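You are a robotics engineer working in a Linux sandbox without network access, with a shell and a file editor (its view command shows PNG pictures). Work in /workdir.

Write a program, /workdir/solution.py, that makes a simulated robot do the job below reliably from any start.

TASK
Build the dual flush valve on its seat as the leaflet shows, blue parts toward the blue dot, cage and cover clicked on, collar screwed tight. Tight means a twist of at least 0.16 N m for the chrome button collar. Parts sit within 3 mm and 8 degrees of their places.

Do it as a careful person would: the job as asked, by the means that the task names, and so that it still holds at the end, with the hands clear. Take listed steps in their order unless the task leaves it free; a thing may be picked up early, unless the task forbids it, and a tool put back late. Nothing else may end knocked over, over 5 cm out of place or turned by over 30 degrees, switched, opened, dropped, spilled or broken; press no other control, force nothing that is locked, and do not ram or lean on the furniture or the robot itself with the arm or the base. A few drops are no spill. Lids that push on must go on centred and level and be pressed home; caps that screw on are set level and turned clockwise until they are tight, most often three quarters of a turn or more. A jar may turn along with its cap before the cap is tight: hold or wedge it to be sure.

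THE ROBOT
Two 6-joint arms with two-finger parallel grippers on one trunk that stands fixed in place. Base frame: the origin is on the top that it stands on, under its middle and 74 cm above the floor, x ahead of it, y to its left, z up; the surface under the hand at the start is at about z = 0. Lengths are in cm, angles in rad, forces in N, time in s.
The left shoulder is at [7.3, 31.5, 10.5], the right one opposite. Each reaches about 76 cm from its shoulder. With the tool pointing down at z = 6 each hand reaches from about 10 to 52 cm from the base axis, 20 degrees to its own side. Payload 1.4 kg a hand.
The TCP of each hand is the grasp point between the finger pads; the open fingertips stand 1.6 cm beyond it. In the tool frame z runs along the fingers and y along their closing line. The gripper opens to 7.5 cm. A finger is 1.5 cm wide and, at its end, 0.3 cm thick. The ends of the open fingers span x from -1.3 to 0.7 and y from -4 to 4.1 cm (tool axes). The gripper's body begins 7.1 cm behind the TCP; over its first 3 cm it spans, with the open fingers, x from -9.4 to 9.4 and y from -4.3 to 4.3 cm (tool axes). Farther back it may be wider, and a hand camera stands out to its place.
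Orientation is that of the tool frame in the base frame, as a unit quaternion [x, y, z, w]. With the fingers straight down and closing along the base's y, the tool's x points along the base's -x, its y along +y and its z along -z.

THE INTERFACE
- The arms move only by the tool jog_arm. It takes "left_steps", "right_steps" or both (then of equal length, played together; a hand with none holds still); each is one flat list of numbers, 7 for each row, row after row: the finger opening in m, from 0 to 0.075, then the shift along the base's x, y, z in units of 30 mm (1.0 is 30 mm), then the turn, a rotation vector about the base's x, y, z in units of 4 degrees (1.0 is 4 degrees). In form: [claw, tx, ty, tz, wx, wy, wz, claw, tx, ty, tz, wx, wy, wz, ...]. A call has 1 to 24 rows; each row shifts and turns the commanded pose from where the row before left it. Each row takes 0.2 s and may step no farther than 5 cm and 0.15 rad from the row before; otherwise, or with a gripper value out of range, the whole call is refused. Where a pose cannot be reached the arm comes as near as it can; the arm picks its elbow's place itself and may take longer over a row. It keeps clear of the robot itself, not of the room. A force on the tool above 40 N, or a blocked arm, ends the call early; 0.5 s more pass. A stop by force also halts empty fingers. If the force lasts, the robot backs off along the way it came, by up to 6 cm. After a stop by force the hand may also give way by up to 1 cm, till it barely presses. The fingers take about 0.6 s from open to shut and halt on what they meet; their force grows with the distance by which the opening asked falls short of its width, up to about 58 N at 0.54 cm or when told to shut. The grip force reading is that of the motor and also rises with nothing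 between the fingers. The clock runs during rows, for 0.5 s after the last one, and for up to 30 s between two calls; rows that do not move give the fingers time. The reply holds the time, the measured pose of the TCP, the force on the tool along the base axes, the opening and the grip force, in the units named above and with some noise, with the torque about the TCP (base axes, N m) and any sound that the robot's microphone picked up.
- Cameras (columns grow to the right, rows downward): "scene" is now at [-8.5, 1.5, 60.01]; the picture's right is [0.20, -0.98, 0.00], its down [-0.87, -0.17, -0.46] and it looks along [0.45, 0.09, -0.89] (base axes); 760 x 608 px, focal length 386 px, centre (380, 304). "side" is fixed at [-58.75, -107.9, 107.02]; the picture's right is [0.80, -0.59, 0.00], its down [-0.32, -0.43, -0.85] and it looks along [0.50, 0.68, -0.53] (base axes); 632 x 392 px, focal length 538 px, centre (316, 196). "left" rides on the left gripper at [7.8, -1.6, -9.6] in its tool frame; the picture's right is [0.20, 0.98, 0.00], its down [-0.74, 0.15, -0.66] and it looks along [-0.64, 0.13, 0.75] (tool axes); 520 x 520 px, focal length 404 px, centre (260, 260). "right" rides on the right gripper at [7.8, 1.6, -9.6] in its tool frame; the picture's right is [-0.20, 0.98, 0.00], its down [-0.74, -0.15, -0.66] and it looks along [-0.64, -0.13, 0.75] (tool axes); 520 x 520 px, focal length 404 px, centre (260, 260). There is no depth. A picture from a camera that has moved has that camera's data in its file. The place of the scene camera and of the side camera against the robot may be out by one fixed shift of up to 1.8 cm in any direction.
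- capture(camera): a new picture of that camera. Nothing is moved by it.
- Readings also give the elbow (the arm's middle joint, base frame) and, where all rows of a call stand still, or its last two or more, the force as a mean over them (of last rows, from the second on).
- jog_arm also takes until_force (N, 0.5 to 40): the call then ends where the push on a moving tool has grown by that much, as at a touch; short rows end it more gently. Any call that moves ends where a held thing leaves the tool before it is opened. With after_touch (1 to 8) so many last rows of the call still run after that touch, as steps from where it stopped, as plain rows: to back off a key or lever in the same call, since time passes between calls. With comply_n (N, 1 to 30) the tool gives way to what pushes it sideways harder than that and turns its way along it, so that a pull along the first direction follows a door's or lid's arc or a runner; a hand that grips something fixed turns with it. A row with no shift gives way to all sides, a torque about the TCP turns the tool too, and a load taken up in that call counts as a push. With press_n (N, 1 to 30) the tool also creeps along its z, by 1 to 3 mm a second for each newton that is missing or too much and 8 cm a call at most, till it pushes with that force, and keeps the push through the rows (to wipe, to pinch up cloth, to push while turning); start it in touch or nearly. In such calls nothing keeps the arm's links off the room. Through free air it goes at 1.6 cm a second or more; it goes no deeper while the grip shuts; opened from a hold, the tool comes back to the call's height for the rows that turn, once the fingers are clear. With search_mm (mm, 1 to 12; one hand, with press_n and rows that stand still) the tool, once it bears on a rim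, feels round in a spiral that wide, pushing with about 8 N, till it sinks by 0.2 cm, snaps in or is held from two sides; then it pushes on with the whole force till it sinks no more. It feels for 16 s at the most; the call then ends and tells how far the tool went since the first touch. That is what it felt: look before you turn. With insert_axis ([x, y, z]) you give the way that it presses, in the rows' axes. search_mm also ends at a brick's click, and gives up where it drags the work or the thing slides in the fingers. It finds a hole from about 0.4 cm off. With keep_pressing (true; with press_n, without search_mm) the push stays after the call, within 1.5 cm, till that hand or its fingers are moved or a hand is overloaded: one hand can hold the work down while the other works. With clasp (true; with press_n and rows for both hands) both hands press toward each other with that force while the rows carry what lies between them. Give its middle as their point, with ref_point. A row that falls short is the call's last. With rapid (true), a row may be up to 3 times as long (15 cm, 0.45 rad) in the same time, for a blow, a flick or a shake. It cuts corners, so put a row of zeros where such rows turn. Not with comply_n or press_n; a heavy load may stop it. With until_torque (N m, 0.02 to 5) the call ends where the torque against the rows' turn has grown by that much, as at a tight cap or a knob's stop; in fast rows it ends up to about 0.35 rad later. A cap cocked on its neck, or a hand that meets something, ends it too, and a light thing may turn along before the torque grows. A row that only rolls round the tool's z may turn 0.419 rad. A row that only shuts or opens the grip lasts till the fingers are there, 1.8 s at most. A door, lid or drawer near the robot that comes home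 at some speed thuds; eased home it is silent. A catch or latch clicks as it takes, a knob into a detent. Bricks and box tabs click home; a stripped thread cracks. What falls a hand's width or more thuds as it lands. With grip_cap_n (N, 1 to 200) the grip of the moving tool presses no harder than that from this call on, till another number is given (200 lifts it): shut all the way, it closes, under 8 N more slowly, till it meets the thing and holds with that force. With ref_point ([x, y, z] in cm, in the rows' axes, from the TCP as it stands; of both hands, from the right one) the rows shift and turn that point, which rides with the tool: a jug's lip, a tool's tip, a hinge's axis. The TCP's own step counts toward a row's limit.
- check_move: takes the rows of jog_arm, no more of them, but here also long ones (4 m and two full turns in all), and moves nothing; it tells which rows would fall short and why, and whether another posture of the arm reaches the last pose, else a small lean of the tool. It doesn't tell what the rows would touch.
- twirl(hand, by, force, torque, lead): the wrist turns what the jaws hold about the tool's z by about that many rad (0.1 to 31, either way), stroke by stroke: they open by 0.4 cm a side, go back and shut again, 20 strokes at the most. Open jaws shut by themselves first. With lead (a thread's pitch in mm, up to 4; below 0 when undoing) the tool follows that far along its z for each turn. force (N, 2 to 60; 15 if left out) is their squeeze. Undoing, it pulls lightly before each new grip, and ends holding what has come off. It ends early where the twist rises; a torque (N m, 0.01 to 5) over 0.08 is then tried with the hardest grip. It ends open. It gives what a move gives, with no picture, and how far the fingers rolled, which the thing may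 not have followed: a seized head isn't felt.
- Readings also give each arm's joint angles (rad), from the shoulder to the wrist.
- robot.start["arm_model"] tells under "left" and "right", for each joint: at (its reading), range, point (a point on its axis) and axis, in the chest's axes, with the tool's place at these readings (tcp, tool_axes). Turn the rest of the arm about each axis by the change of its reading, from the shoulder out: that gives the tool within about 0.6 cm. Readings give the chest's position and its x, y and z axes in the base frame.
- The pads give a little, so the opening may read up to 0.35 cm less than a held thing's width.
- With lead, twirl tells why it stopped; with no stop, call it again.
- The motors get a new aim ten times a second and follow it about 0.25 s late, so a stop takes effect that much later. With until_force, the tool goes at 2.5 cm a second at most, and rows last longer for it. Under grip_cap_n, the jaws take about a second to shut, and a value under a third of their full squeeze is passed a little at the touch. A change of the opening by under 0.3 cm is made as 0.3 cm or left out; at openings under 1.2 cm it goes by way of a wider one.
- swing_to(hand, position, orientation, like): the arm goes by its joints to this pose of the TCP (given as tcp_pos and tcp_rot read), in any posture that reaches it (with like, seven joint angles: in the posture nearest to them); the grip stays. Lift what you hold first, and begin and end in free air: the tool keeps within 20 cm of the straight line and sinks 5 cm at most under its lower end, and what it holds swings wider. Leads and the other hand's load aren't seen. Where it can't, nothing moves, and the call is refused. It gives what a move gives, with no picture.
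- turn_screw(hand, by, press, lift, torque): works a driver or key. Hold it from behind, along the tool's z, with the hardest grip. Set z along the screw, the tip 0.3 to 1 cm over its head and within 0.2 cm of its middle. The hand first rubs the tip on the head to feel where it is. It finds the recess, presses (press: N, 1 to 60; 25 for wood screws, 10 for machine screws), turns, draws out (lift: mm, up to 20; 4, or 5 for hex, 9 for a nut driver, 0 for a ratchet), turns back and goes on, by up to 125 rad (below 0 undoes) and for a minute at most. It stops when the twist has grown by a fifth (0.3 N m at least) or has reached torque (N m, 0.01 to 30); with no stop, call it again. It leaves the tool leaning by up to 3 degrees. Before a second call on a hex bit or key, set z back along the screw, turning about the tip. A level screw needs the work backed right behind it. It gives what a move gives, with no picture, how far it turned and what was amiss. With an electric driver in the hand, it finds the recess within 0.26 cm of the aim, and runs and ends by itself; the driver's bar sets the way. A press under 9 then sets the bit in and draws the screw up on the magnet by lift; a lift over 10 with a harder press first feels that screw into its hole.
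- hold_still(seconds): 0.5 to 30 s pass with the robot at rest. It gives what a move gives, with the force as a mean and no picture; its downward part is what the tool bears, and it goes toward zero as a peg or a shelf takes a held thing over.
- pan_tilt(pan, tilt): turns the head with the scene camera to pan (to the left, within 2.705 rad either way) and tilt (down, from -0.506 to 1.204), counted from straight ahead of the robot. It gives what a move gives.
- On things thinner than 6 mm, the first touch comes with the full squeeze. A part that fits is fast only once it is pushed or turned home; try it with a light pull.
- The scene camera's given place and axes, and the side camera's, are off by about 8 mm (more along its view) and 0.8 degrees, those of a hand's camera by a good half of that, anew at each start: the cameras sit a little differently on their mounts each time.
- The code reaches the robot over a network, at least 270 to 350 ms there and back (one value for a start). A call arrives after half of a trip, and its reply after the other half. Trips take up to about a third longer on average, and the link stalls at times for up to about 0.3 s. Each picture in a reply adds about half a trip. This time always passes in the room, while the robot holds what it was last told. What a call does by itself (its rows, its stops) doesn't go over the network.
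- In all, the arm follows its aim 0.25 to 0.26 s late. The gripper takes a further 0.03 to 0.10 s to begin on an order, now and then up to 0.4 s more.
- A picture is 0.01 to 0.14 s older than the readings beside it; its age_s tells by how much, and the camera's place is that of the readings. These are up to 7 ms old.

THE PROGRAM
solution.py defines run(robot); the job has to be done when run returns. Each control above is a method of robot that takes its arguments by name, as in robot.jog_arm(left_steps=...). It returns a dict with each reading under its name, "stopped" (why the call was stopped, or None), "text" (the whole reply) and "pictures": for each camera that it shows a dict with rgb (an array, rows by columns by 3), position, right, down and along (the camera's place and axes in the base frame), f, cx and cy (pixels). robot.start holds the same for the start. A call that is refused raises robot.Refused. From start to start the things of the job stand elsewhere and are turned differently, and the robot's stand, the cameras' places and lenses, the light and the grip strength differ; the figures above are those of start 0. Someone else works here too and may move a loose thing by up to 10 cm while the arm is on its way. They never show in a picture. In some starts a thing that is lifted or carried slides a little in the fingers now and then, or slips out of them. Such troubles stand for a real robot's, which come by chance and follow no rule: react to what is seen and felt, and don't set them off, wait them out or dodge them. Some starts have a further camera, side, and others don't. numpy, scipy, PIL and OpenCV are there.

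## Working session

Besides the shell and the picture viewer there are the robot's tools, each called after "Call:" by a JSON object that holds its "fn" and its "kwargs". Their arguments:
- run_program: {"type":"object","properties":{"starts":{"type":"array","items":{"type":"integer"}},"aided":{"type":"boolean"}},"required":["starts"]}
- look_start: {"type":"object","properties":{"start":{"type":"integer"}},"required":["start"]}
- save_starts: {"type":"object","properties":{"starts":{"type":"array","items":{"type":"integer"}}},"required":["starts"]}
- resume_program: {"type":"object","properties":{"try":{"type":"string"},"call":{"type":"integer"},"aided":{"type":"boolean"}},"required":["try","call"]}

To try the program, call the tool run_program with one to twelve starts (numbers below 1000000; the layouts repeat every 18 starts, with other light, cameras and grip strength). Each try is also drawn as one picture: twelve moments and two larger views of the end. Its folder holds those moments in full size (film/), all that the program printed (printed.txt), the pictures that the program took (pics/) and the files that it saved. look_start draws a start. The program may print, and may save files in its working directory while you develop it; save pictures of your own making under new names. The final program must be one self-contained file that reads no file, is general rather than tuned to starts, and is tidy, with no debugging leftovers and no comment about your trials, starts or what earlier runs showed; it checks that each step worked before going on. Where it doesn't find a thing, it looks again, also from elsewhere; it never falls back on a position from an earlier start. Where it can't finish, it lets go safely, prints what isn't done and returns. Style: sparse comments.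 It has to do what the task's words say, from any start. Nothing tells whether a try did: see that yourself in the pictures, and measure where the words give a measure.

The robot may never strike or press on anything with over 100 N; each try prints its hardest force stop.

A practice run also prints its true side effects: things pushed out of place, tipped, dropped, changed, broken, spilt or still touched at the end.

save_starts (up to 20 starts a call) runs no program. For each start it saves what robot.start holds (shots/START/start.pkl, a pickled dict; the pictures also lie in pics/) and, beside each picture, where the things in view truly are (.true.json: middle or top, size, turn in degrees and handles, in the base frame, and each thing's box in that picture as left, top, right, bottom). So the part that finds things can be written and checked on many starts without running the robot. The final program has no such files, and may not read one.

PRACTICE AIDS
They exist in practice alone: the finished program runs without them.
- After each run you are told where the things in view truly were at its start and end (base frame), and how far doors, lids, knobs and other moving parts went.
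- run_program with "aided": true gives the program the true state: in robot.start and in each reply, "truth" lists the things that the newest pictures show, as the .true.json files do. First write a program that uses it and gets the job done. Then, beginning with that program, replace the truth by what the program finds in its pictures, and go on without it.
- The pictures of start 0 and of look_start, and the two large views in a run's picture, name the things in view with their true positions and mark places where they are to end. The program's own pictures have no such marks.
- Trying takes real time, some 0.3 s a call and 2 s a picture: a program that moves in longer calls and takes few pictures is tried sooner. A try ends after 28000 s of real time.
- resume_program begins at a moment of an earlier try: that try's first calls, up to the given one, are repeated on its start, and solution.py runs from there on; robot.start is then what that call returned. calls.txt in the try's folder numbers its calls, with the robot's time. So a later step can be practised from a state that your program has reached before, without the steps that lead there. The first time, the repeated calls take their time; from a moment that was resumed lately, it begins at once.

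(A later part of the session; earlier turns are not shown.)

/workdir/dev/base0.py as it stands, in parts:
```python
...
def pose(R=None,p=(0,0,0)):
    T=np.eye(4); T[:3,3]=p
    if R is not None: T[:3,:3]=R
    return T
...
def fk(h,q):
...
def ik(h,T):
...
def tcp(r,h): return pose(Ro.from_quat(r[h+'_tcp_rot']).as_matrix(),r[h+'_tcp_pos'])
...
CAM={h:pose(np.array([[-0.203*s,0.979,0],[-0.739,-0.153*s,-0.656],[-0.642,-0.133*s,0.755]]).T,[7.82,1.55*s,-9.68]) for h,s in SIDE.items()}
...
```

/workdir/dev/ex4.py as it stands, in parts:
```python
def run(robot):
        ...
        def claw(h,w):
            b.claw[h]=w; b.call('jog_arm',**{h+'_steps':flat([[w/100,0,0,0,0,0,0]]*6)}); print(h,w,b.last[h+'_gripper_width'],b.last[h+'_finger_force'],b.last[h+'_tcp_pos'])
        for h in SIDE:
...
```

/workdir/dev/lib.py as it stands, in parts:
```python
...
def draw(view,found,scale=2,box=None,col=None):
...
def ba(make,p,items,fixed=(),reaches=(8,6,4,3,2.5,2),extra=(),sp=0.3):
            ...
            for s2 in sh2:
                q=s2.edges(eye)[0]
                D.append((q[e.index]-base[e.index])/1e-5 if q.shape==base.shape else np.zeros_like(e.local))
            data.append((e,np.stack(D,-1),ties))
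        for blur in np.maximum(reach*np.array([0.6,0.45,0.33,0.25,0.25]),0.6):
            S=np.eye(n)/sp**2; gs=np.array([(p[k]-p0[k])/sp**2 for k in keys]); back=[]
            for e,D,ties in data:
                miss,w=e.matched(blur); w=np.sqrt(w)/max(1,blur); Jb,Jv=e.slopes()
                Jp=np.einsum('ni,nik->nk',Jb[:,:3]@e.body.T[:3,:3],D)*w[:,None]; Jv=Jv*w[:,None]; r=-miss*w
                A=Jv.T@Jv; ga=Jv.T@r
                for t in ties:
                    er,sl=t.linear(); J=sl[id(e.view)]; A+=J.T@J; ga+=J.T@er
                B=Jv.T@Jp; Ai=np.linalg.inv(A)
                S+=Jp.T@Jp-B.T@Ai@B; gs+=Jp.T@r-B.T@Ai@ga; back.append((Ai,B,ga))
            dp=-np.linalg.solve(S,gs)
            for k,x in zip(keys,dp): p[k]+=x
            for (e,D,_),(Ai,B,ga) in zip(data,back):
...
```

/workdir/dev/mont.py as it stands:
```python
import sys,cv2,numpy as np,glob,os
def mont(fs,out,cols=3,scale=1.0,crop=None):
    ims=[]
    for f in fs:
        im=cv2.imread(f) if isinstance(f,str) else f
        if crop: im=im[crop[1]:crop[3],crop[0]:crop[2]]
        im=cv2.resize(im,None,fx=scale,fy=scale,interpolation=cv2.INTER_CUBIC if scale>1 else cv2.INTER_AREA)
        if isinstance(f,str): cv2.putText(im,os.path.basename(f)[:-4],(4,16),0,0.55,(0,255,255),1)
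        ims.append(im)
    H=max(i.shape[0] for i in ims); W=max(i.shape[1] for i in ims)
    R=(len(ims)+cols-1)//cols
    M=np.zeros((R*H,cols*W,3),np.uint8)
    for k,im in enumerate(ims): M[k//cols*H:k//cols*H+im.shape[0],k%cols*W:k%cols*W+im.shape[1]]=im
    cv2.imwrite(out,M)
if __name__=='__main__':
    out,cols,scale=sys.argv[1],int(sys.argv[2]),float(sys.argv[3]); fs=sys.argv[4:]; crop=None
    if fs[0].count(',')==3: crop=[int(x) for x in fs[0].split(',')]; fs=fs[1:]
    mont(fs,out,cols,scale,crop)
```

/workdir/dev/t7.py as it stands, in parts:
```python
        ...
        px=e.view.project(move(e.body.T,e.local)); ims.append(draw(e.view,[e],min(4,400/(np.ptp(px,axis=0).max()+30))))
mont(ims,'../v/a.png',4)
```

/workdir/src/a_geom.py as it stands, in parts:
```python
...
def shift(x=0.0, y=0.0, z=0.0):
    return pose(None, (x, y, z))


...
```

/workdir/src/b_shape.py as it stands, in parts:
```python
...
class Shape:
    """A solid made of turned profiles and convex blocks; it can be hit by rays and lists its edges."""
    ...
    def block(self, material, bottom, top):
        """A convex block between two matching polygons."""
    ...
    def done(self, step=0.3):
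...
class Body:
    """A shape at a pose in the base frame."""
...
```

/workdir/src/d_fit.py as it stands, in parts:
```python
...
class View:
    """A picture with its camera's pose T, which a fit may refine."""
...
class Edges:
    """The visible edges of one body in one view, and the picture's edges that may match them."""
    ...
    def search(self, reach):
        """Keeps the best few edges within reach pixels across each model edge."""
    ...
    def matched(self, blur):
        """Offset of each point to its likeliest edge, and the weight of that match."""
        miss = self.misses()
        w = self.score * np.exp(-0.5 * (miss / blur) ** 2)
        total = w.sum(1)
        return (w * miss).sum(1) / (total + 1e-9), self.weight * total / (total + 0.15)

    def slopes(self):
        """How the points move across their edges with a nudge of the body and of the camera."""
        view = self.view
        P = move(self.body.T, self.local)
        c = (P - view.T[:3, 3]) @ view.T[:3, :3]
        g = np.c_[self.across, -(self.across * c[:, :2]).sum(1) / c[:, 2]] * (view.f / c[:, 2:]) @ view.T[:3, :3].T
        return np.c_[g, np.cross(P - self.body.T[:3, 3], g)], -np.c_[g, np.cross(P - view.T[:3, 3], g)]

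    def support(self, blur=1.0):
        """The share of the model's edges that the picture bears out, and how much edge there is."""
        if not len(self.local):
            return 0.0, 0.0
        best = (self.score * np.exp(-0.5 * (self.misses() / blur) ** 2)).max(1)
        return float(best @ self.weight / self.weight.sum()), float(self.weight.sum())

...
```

View /workdir/start0/pics/000_scene.png

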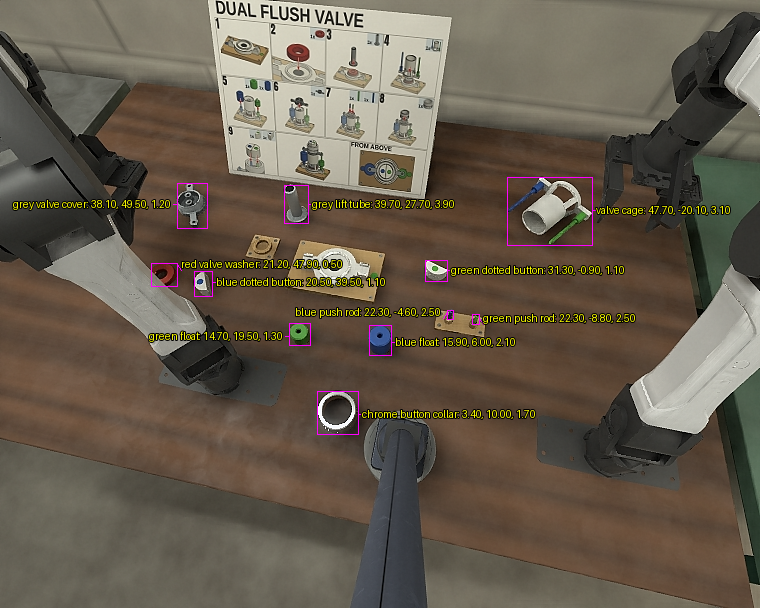

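```bash
cd /workdir; python dev/mont.py v/a.png 3 1 runs/006_start5/pics/{003,008,013,018,023}_left.png runs/006_start5/pics/030_right.png; python dev/mont.py v/b.png 4 0.9 runs/006_start5/pics/{058,060,065,068,073,076,081,083,090,096,102}_left.png; cat runs/006_start5/printed.txt | tail -40
```

```text
right 0 0.0 38.6 [22.47, -21.66, 12.02]
right 7.5 7.5 0.0 [22.48, -21.68, 12.02]
45 0.4397436787053264
right 7.5 7.5 0.0 [26.82, -6.58, 10.56]
   [25.65  9.46 21.34] 0.34937985247720027
   [18.87  5.78 19.38] 0.7508898635306989
   [30.06  6.34 25.04] -0.21411677087942538
45 0.4397436787053264
right 2 2.0 0.2 [26.86, -6.47, 10.57]
   [25.65  9.46 21.34] 0.34937985247720027
   [18.87  5.78 19.38] 0.7508898635306989
   [30.06  6.34 25.04] -0.21411677087942538
-30 0.30431677255135603
right 7.5 7.47 0.0 [26.82, -5.87, 10.51]
   [25.65  9.46 21.34] 0.34937985247720027
   [18.87  5.78 19.38] 0.7508898635306989
   [30.06  6.34 25.04] -0.21411677087942538
0 0.38365641605157585
right 4 3.98 0.1 [26.9, -6.44, 10.55]
   [25.65  9.46 21.34] 0.34937985247720027
   [18.87  5.78 19.38] 0.7508898635306989
   [30.06  6.34 25.04] -0.21411677087942538
90 0.2486048664878917
right 7.5 7.47 0.0 [27.27, -6.24, 10.55]
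   [25.65  9.46 21.34] 0.34937985247720027
SHORT None ['left hand out of reach, approached as far as the arm can: row 5 (row 5: the arm would meet the other arm; short by 0.6 cm and 0.035 rad)']
   [18.87  5.78 19.38] 0.7508898635306989
   [30.06  6.34 25.04] -0.21411677087942538
135 0.27789682119313297
right 7.5 7.47 0.1 [27.11, -6.12, 10.28]
   [25.65  9.46 21.34] 0.34937985247720027
SHORT None ['left hand out of reach, approached as far as the arm can: row 2 (row 2: the arm would meet the other arm; short by 0.4 cm and 0.035 rad)']
   [18.87  5.78 19.38] 0.7508898635306989
   [30.06  6.34 25.04] -0.21411677087942538
135 0.27789682119313297
right 2 2.02 0.0 [27.11, -6.1, 10.26]
   [25.65  9.46 21.34] 0.34937985247720027
SHORT None ['left hand out of reach, approached as far as the arm can: row 2 (row 2: the arm would meet the other arm; short by 0.4 cm and 0.035 rad)']
   [18.87  5.78 19.38] 0.7508898635306989
   [30.06  6.34 25.04] -0.21411677087942538
```

View /workdir/v/leaf.png

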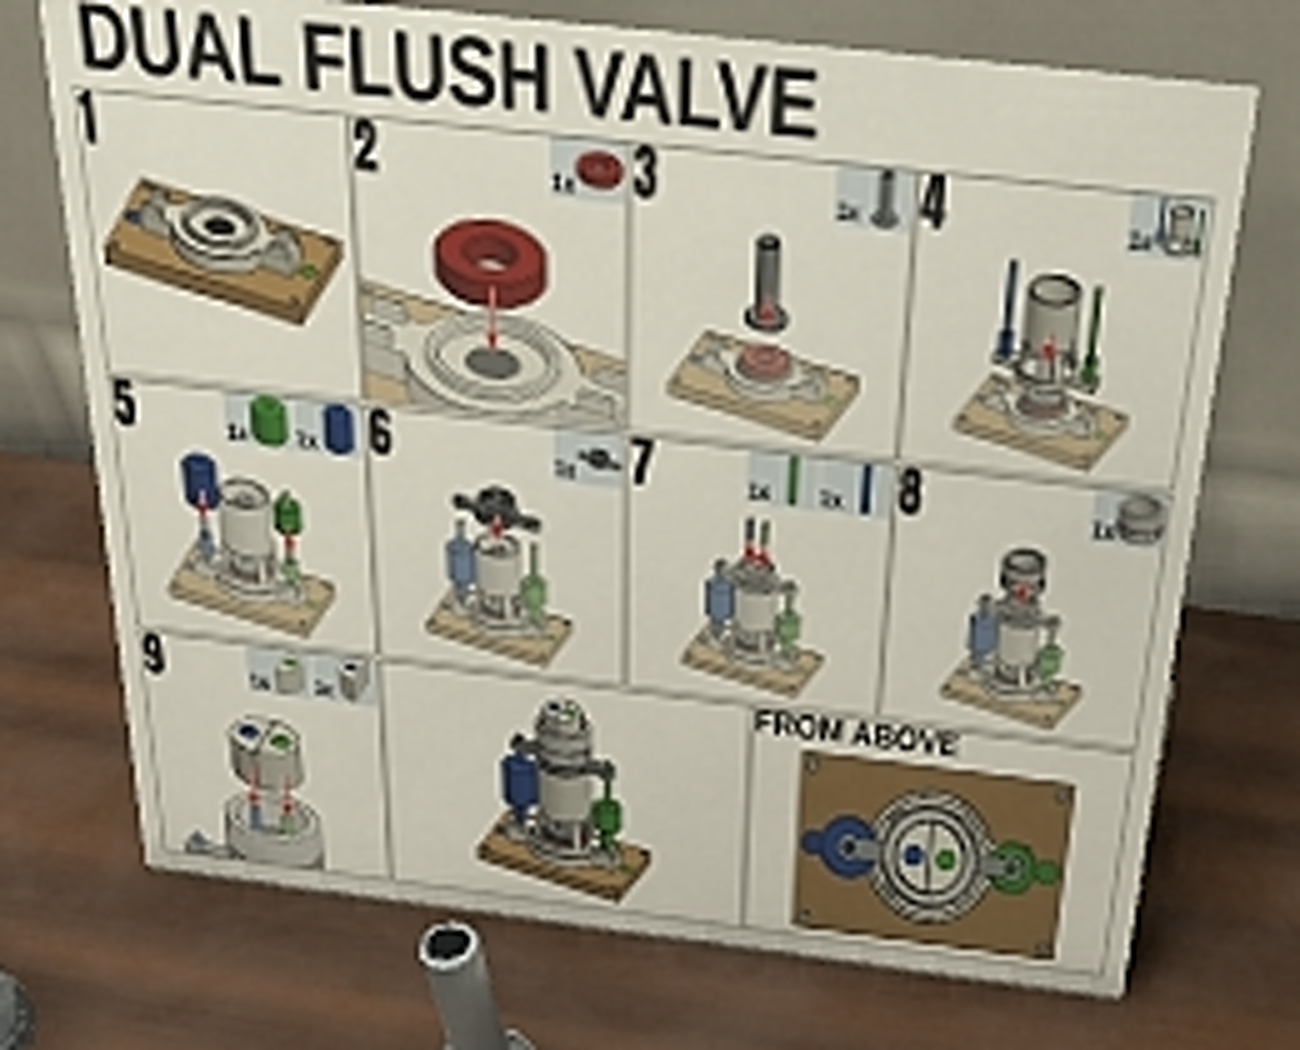

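View /workdir/v/a.png

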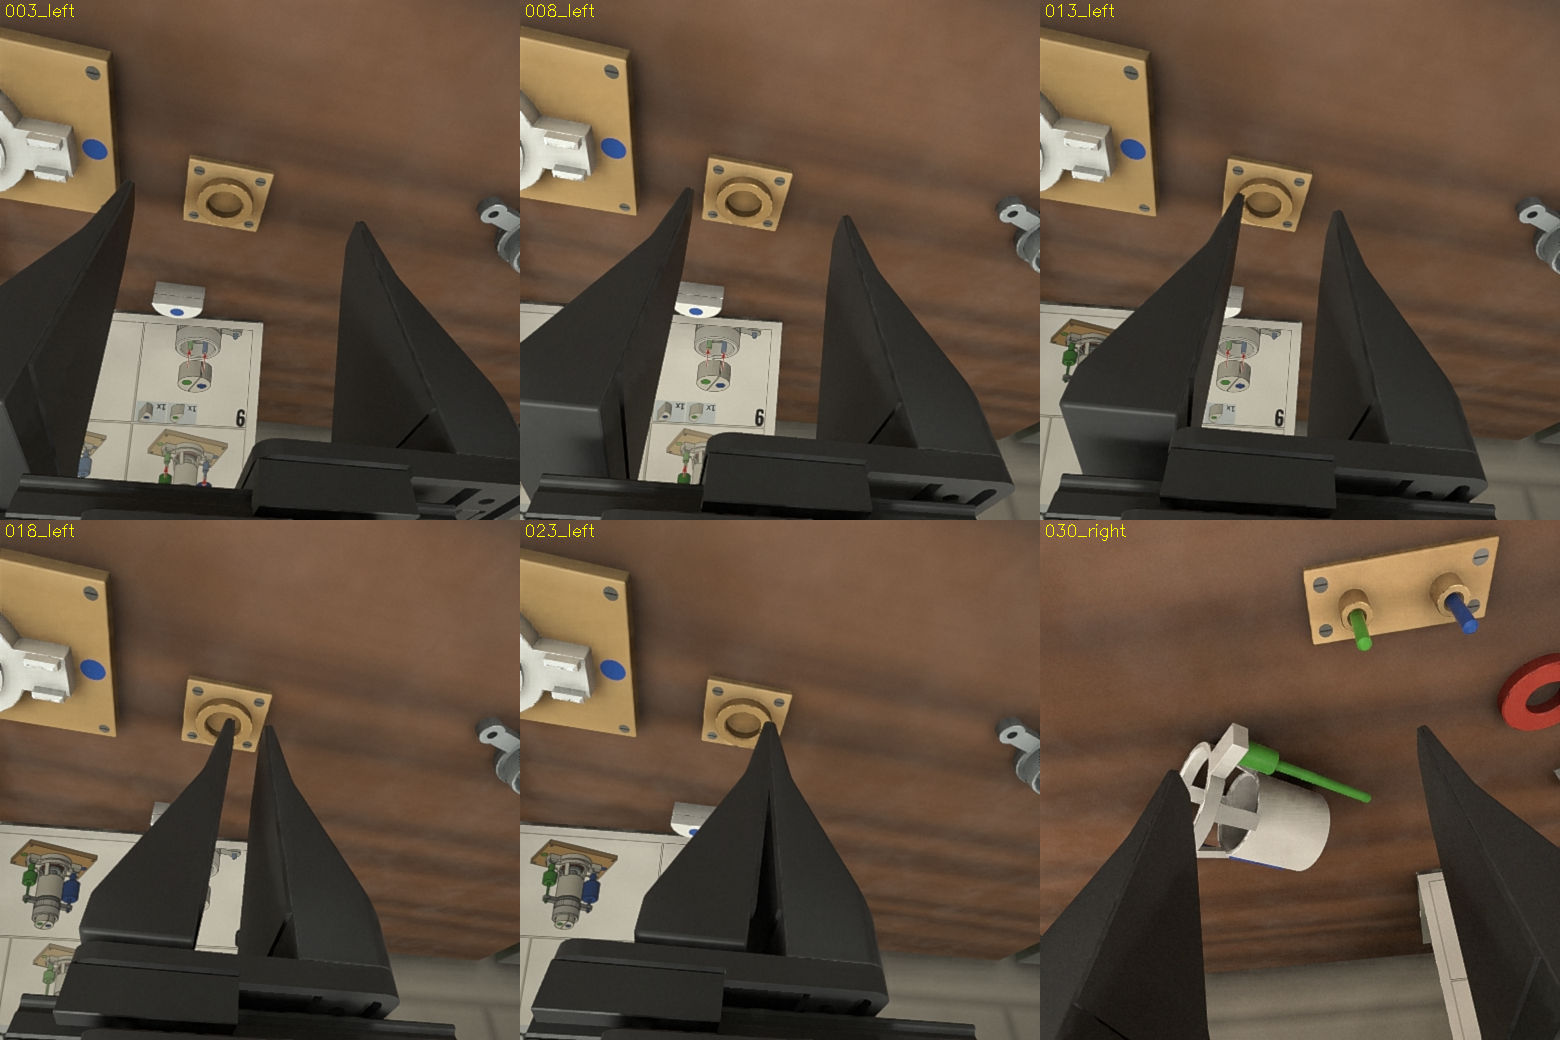

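View /workdir/v/b.png

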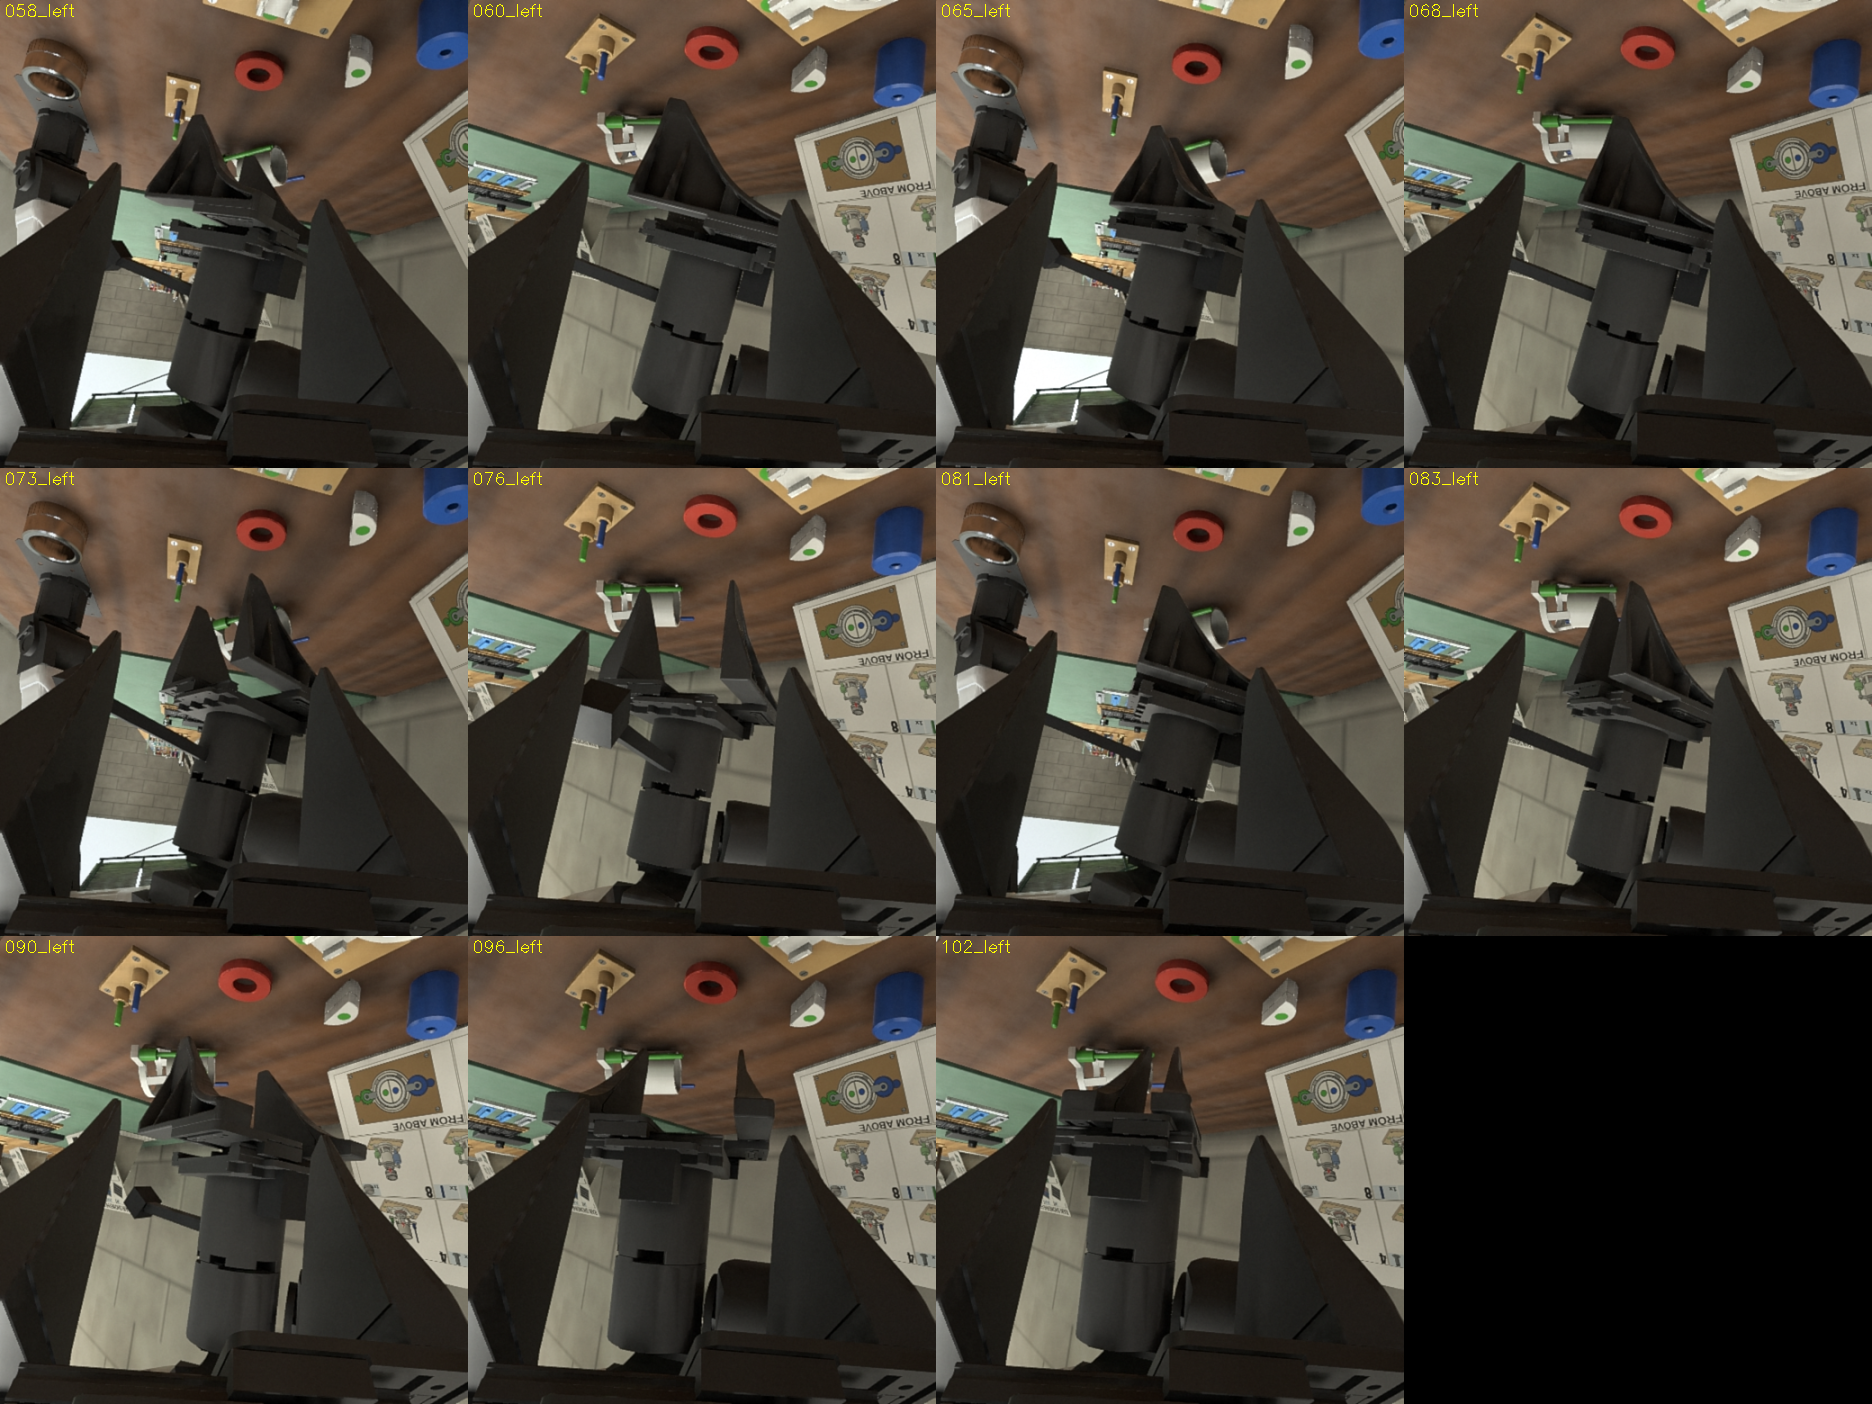

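```bash
cd /workdir/dev; cat > t8.py <<'E'
from lib import *
import base0 as B
S=pickle.load(open('../runs/006_start5/shots.pkl','rb'))
for i,s in enumerate(S): print(i,s['cam'],s['tag'],s['state'][s['cam']+'_gripper_width'],s['state']['right_gripper_width'],s['pic']['f'],s['pic']['cx'])
def zoom(i,box,sc,g=0.55):
    im=S[i]['pic']['rgb'][box[1]:box[3],box[0]:box[2],::-1]
    im=(255*(im/255.)**g).astype(np.uint8)
    im=cv2.resize(im,None,fx=sc,fy=sc,interpolation=cv2.INTER_CUBIC)
    for x in range((box[0]+19)//20*20,box[2],20): cv2.putText(im,str(x),(int((x-box[0]+.5)*sc)-10,12),0,0.35,(0,255,255),1); cv2.line(im,(int((x-box[0]+.5)*sc),14),(int((x-box[0]+.5)*sc),22),(0,255,255))
    for y in range((box[1]+19)//20*20,box[3],20): cv2.putText(im,str(y),(0,int((y-box[1]+.5)*sc)+4),0,0.35,(0,255,255),1); cv2.line(im,(24,int((y-box[1]+.5)*sc)),(32,int((y-box[1]+.5)*sc)),(0,255,255))
    return im
mont([zoom(0,(0,160,520,520),2.0),zoom(4,(0,160,520,520),2.0),zoom(21,(110,80,420,330),3),zoom(29,(110,80,420,330),3)],'../v/a.png',2)
E
python t8.py
```

```text
0 left own 7.5 7.5 403.7 260.0
1 left own 6.01 7.5 403.7 260.0
2 left own 5.01 7.5 403.7 260.0
3 left own 4.0 7.5 403.7 260.0
4 left own 3.0 7.5 403.7 260.0
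5 left own 2.0 7.5 403.7 260.0
6 left own 1.0 7.5 403.7 260.0
7 left own 0.55 7.5 403.7 260.0
8 left own 0.0 7.5 403.7 260.0
9 left own 7.5 7.5 403.7 260.0
10 right own 7.5 7.5 403.7 260.0
11 right own 6.01 6.01 403.7 260.0
12 right own 5.01 5.01 403.7 260.0
13 right own 4.0 4.0 403.7 260.0
14 right own 3.0 3.0 403.7 260.0
15 right own 2.0 2.0 403.7 260.0
16 right own 1.0 1.0 403.7 260.0
17 right own 0.55 0.55 403.7 260.0
18 right own 0.0 0.0 403.7 260.0
19 right own 7.5 7.5 403.7 260.0
20 left other 7.5 7.5 403.7 260.0
21 left other 7.5 7.5 403.7 260.0
22 left other 7.5 2.0 403.7 260.0
23 left other 7.5 2.0 403.7 260.0
24 left other 7.5 7.47 403.7 260.0
25 left other 7.5 7.47 403.7 260.0
26 left other 7.5 3.98 403.7 260.0
27 left other 7.5 3.98 403.7 260.0
28 left other 7.5 7.47 403.7 260.0
29 left other 7.5 7.47 403.7 260.0
30 left other 7.5 2.02 403.7 260.0
```

View /workdir/v/a.png

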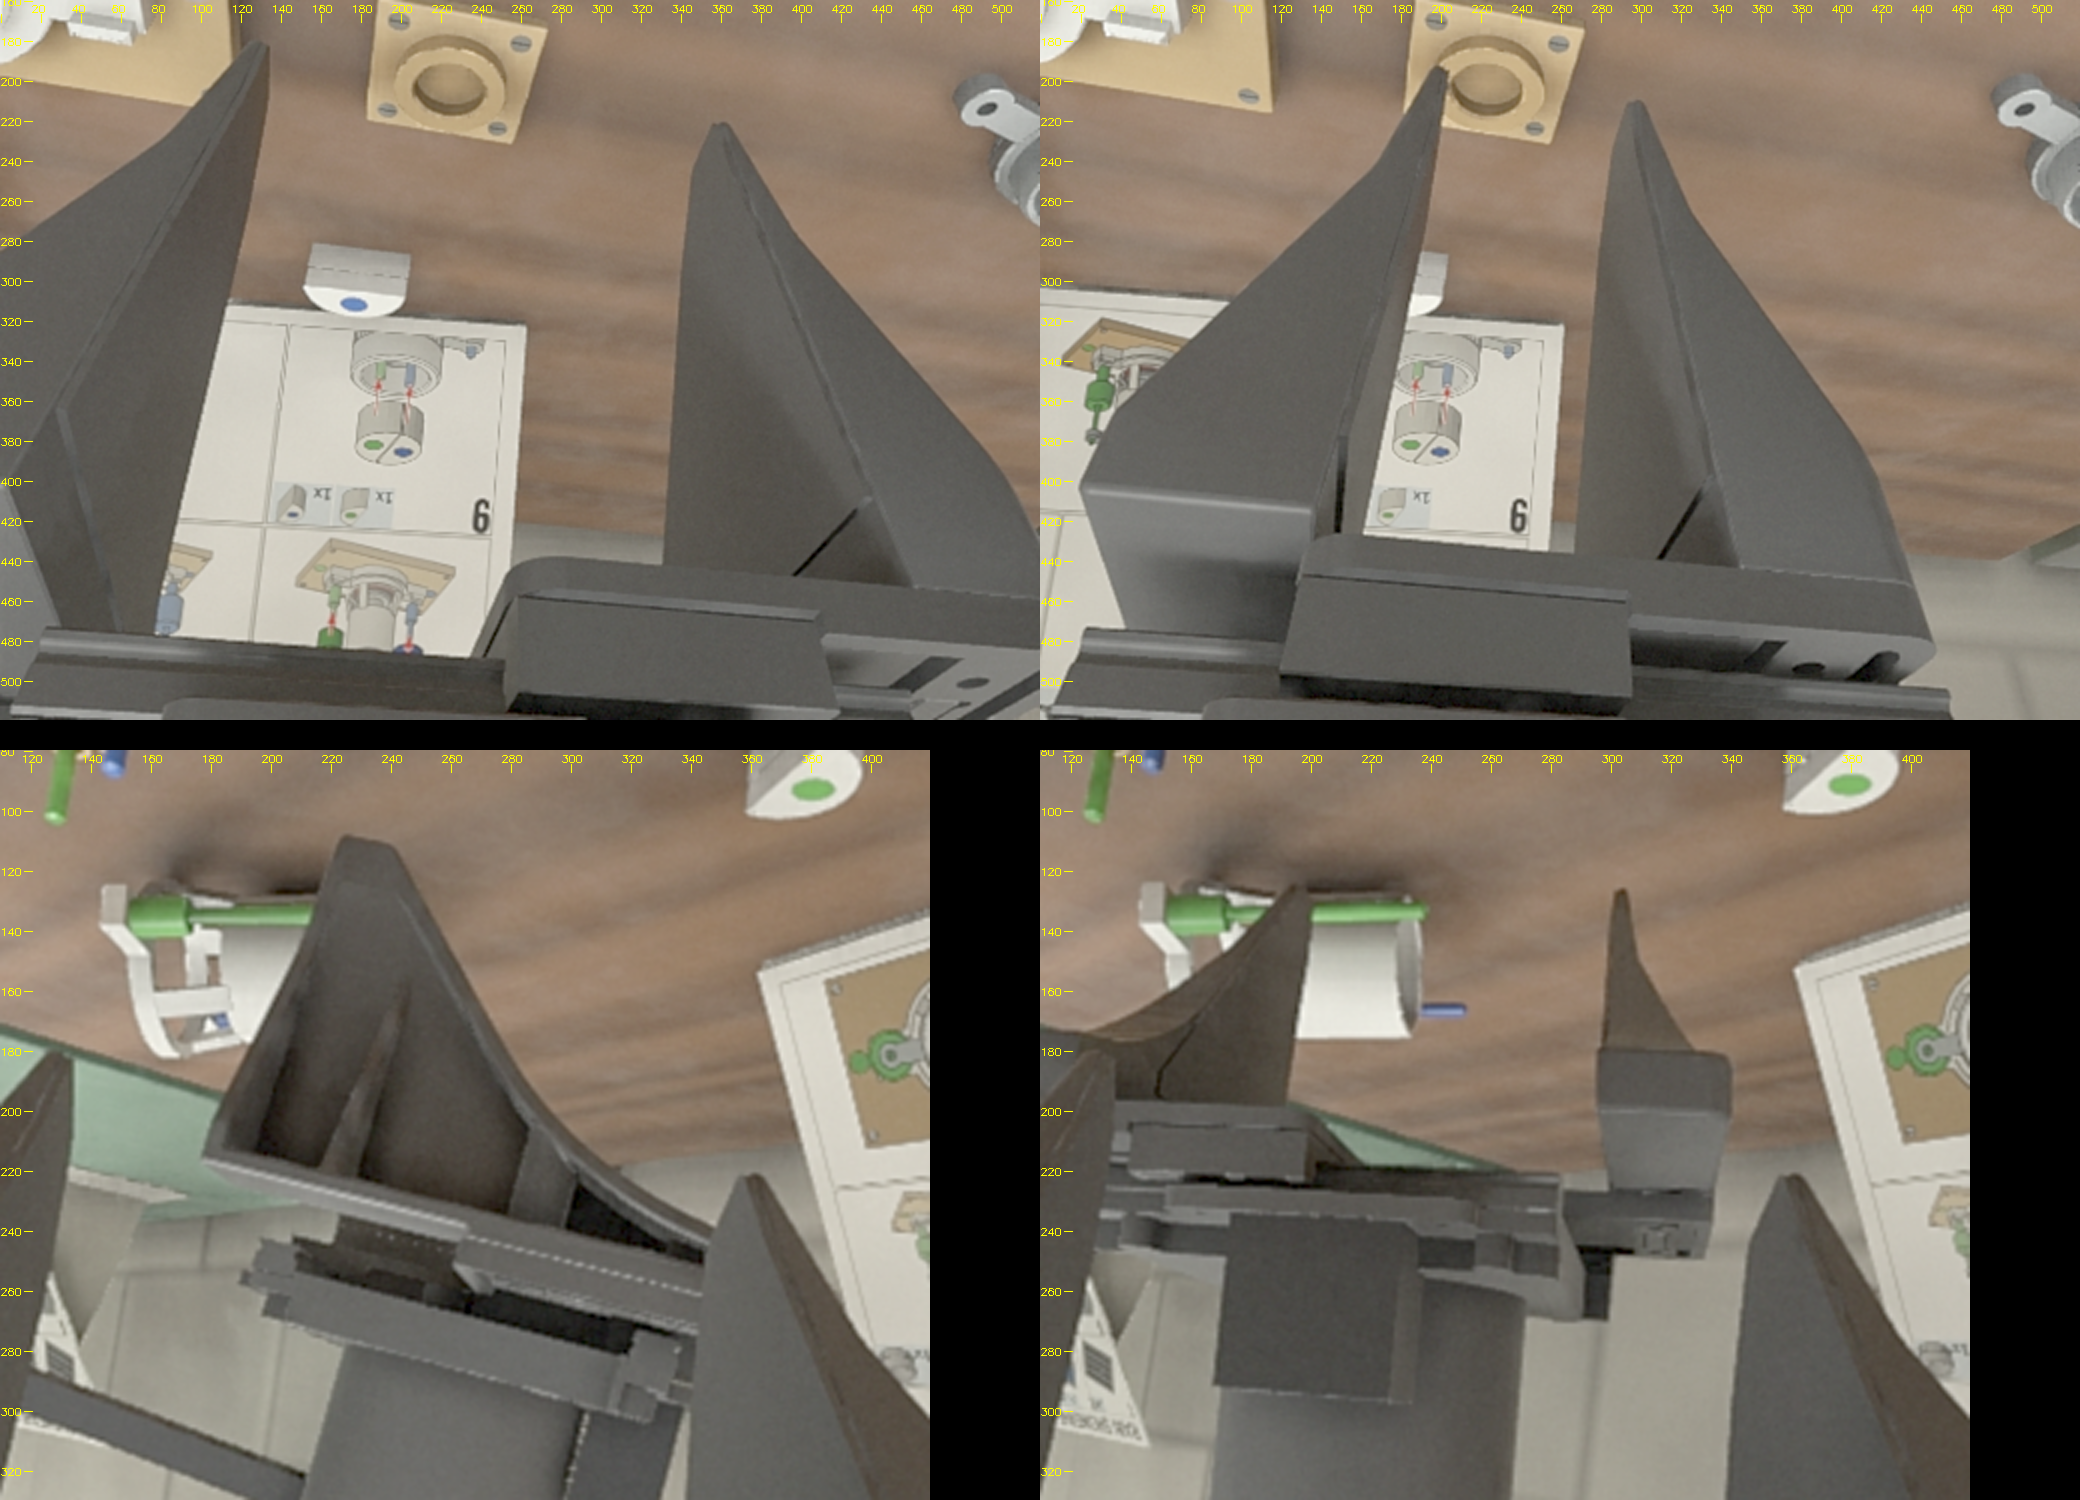

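```bash
cd /workdir/dev; cat > t9.py <<'E'
from lib import *
import base0 as B
from t6h import true_tool
S=pickle.load(open('../runs/006_start5/shots.pkl','rb'))
p=dict(n0=0.35,f0=-0.55,t0=0.25, z1=-0.9,t1=0.65,f1=-1.7, z2=-4.0,f2=-3.8,z3=-5.6,n3=2.3,t3=2.3,t2=1.9,f3=-6.5,g=0.05)
def finger(p,s):
    n=lambda z:p['n0']+(p['n3']-p['n0'])*(1.6-z)/(1.6-p['z3']); g=lambda z:p['g']*(1.6-z)/7
    lv=[(1.6,p['f0'],p['t0']),(p['z1'],p['f1'],p['t1']),(p['z2'],p['f2'],p['t2']),(p['z3'],p['f3'],p['t3'])]
    sec=[[(n(z),s*g(z),z),(f,s*g(z),z),(f,s*t,z),(n(z),s*t,z)] for z,f,t in lv]
    sh=Shape()
    for a,b in zip(sec,sec[1:]): sh.block(FINGER,a,b)
    return sh.done(0.25)
base=Shape().box(FINGER,-10,2.2,-7,7,-9,-6.3).done(9)
mount={h:np.zeros(6) for h in B.SIDE}; other={}
items=[]
for i,s in enumerate(S):
    h=s['cam']; v=View(s['pic'])
    if s['tag']=='own' and i%10!=9: items.append((v,h,s['state'][h+'_gripper_width'],h,None))
    elif s['tag']=='other':
        k=i; other[k]=np.zeros(6)
        items.append((v,h,s['state']['right_gripper_width'],k,inv(true_tool('right',s['state']))@true_tool('left',s['state'])))
def camT(it,x):
    v,h,w,k,rel=it; C=B.CAM[h]@pose(rot(x[h][3:]),x[h][:3])
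    return C if rel is None else pose(rot(x[k][3:]),x[k][:3])@rel@C
X={**mount,**other}; keys=list(p); p0=dict(p)
import lib
def cast2(bodies,eye,rays):
    d,m,n,o=cast0(bodies,eye,rays); return d,m,n,o
for reach in (22,16,12,8,8,6,4,3,3,2.5):
    sh={s:finger(p,s) for s in (-1,1)}; sh2={s:[finger({**p,k:p[k]+1e-5},s) for k in keys] for s in (-1,1)}
    E=[]
    for it in items:
        v,h,w,k,rel=it; v.T=camT(it,X); bs={s:Body(sh[s],shift(0,s*w/2,0)) for s in (-1,1)}
        v.screens=[] if rel is None else [(sh[s],inv(B.CAM[h]@pose(rot(X[h][3:]),X[h][:3]))@shift(0,s*3.75,0)) for s in (-1,1)]
        for s in (-1,1):
            e=Edges(v,bs[s],list(bs.values())+[Body(base,np.eye(4))])
            if len(e.local)<4: continue
            e.weight=e.weight*(e.sides[:,0]!=e.sides[:,1])*(e.local[:,2]>-5.3)
            e.search(reach)
            D=np.stack([(q.points[e.index]-sh[s].points[e.index])/1e-5 if q.points.shape==sh[s].points.shape else 0*e.local for q in sh2[s]],-1)
            E.append((e,D,it))
    names=list(X); N=len(keys)+6*len(names)
    for blur in np.maximum(reach*np.array([0.6,0.45,0.33,0.25,0.25]),0.8):
        H=np.zeros((N,N)); g=np.zeros(N); pr=np.r_[[0.5]*len(keys),np.concatenate([[.3,.3,.3,.01,.01,.01] if isinstance(k,str) else [.5,.5,.5,.01,.01,.01] for k in names])]
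        H+=np.diag(1/pr**2); g+=np.r_[[p[k]-p0[k] for k in keys],np.concatenate([X[k] for k in names])]/pr**2
        for e,D,it in E:
            e.view.T=camT(it,X); miss,w=e.matched(blur); w=np.sqrt(w)/max(1,blur)/2; Jb,Jv=e.slopes()
            J=np.zeros((len(w),N)); J[:,:len(keys)]=np.einsum('ni,nik->nk',Jb[:,:3],D)
            for k in {it[1],it[3]}:
                for j in range(6):
                    Y={a:b.copy() for a,b in X.items()}; Y[k][j]+=1e-5
                    J[:,len(keys)+6*names.index(k)+j]=Jv@gap(e.view.T,camT(it,Y))/1e-5
            J*=w[:,None]; H+=J.T@J; g+=J.T@(-miss*w)
        d=-np.linalg.solve(H,g)
        for k,x in zip(keys,d): p[k]+=x
        for i,k in enumerate(names): X[k]=X[k]+d[len(keys)+6*i:][:6]
        for e,D,it in E: e.local=e.local+D@d[:len(keys)]
sd=np.sqrt(np.diag(np.linalg.inv(H)))
print(' '.join(f"{k}={p[k]:.2f}(±{s:.2f})" for k,s in zip(keys,sd)))
for k in names: print(k,X[k]*[1,1,1,57.3,57.3,57.3])
print([round(e.support()[0],2) for e,_,_ in E])
F=[e for e,_,_ in E]
for it in items: it[0].T=camT(it,X)
mont([draw(items[i][0],F,1.5,(0,80,520,520)) for i in (0,4,9,19,23,26)],'../v/a.png',3)
E
cat > t6h.py <<'E'
import numpy as np, base0 as B
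OFF={'left':np.array([0,-7,-11,9,18,6])/1e3,'right':np.array([-7.5,-1,-25,20,-17,-56])/1e3}
def true_tool(h,st): return B.fk(h,B.ik(h,B.tcp(st,h))+OFF[h])
E
time python t9.py
```

```text
n0=1.10(±0.09) f0=-0.12(±0.09) t0=0.28(±0.01) z1=-1.08(±0.04) t1=0.75(±0.01) f1=-2.71(±0.10) z2=-3.42(±0.09) f2=-4.63(±0.13) z3=-5.19(±0.03) n3=1.02(±0.09) t3=2.46(±0.01) t2=1.72(±0.04) f3=-7.40(±0.13) g=0.31(±0.01)
left [ 0.35 -0.05 -0.37  0.92  0.49  0.29]
right [ 0.06 -0.98  0.69  1.16  0.1   0.32]
20 [ 0.17  0.39 -0.16 -0.23  0.28  0.19]
21 [-0.02  0.53  0.04  0.04 -0.57 -0.02]
22 [ 0.53  0.36 -0.18 -0.05  0.05  0.01]
23 [-0.08  0.44  0.16  0.07 -0.39 -0.06]
24 [ 0.46 -0.43 -0.11 -0.28 -0.05 -0.08]
25 [ 0.28  0.29  0.34 -1.1  -0.41  0.63]
26 [ 0.71 -0.14 -0.27  0.02  0.15 -0.03]
27 [ 0.21  0.35  0.36 -0.26 -0.28  0.22]
28 [-0.21  0.1   0.13  0.4  -0.16 -0.2 ]
29 [ 0.59 -0.23 -0.02  0.19 -0.02 -0.29]
30 [-0.06 -0.53  0.12  0.14 -0.03 -0.09]
[0.29, 0.36, 0.35, 0.38, 0.37, 0.35, 0.31, 0.35, 0.3, 0.36, 0.37, 0.35, 0.35, 0.3, 0.35, 0.34, 0.02, 0.01, 0.35, 0.33, 0.32, 0.31, 0.27, 0.29, 0.28, 0.26, 0.29, 0.3, 0.27, 0.28, 0.23, 0.3, 0.23, 0.27, 0.01, 0.02, 0.13, 0.1, 0.01, 0.16, 0.11, 0.1, 0.08, 0.16, 0.2, 0.17, 0.21, 0.26, 0.16, 0.2, 0.19, 0.15, 0.11, 0.06, 0.06, 0.06, 0.06]
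real	0m3.969s
user	0m3.890s
sys	0m0.062s
```

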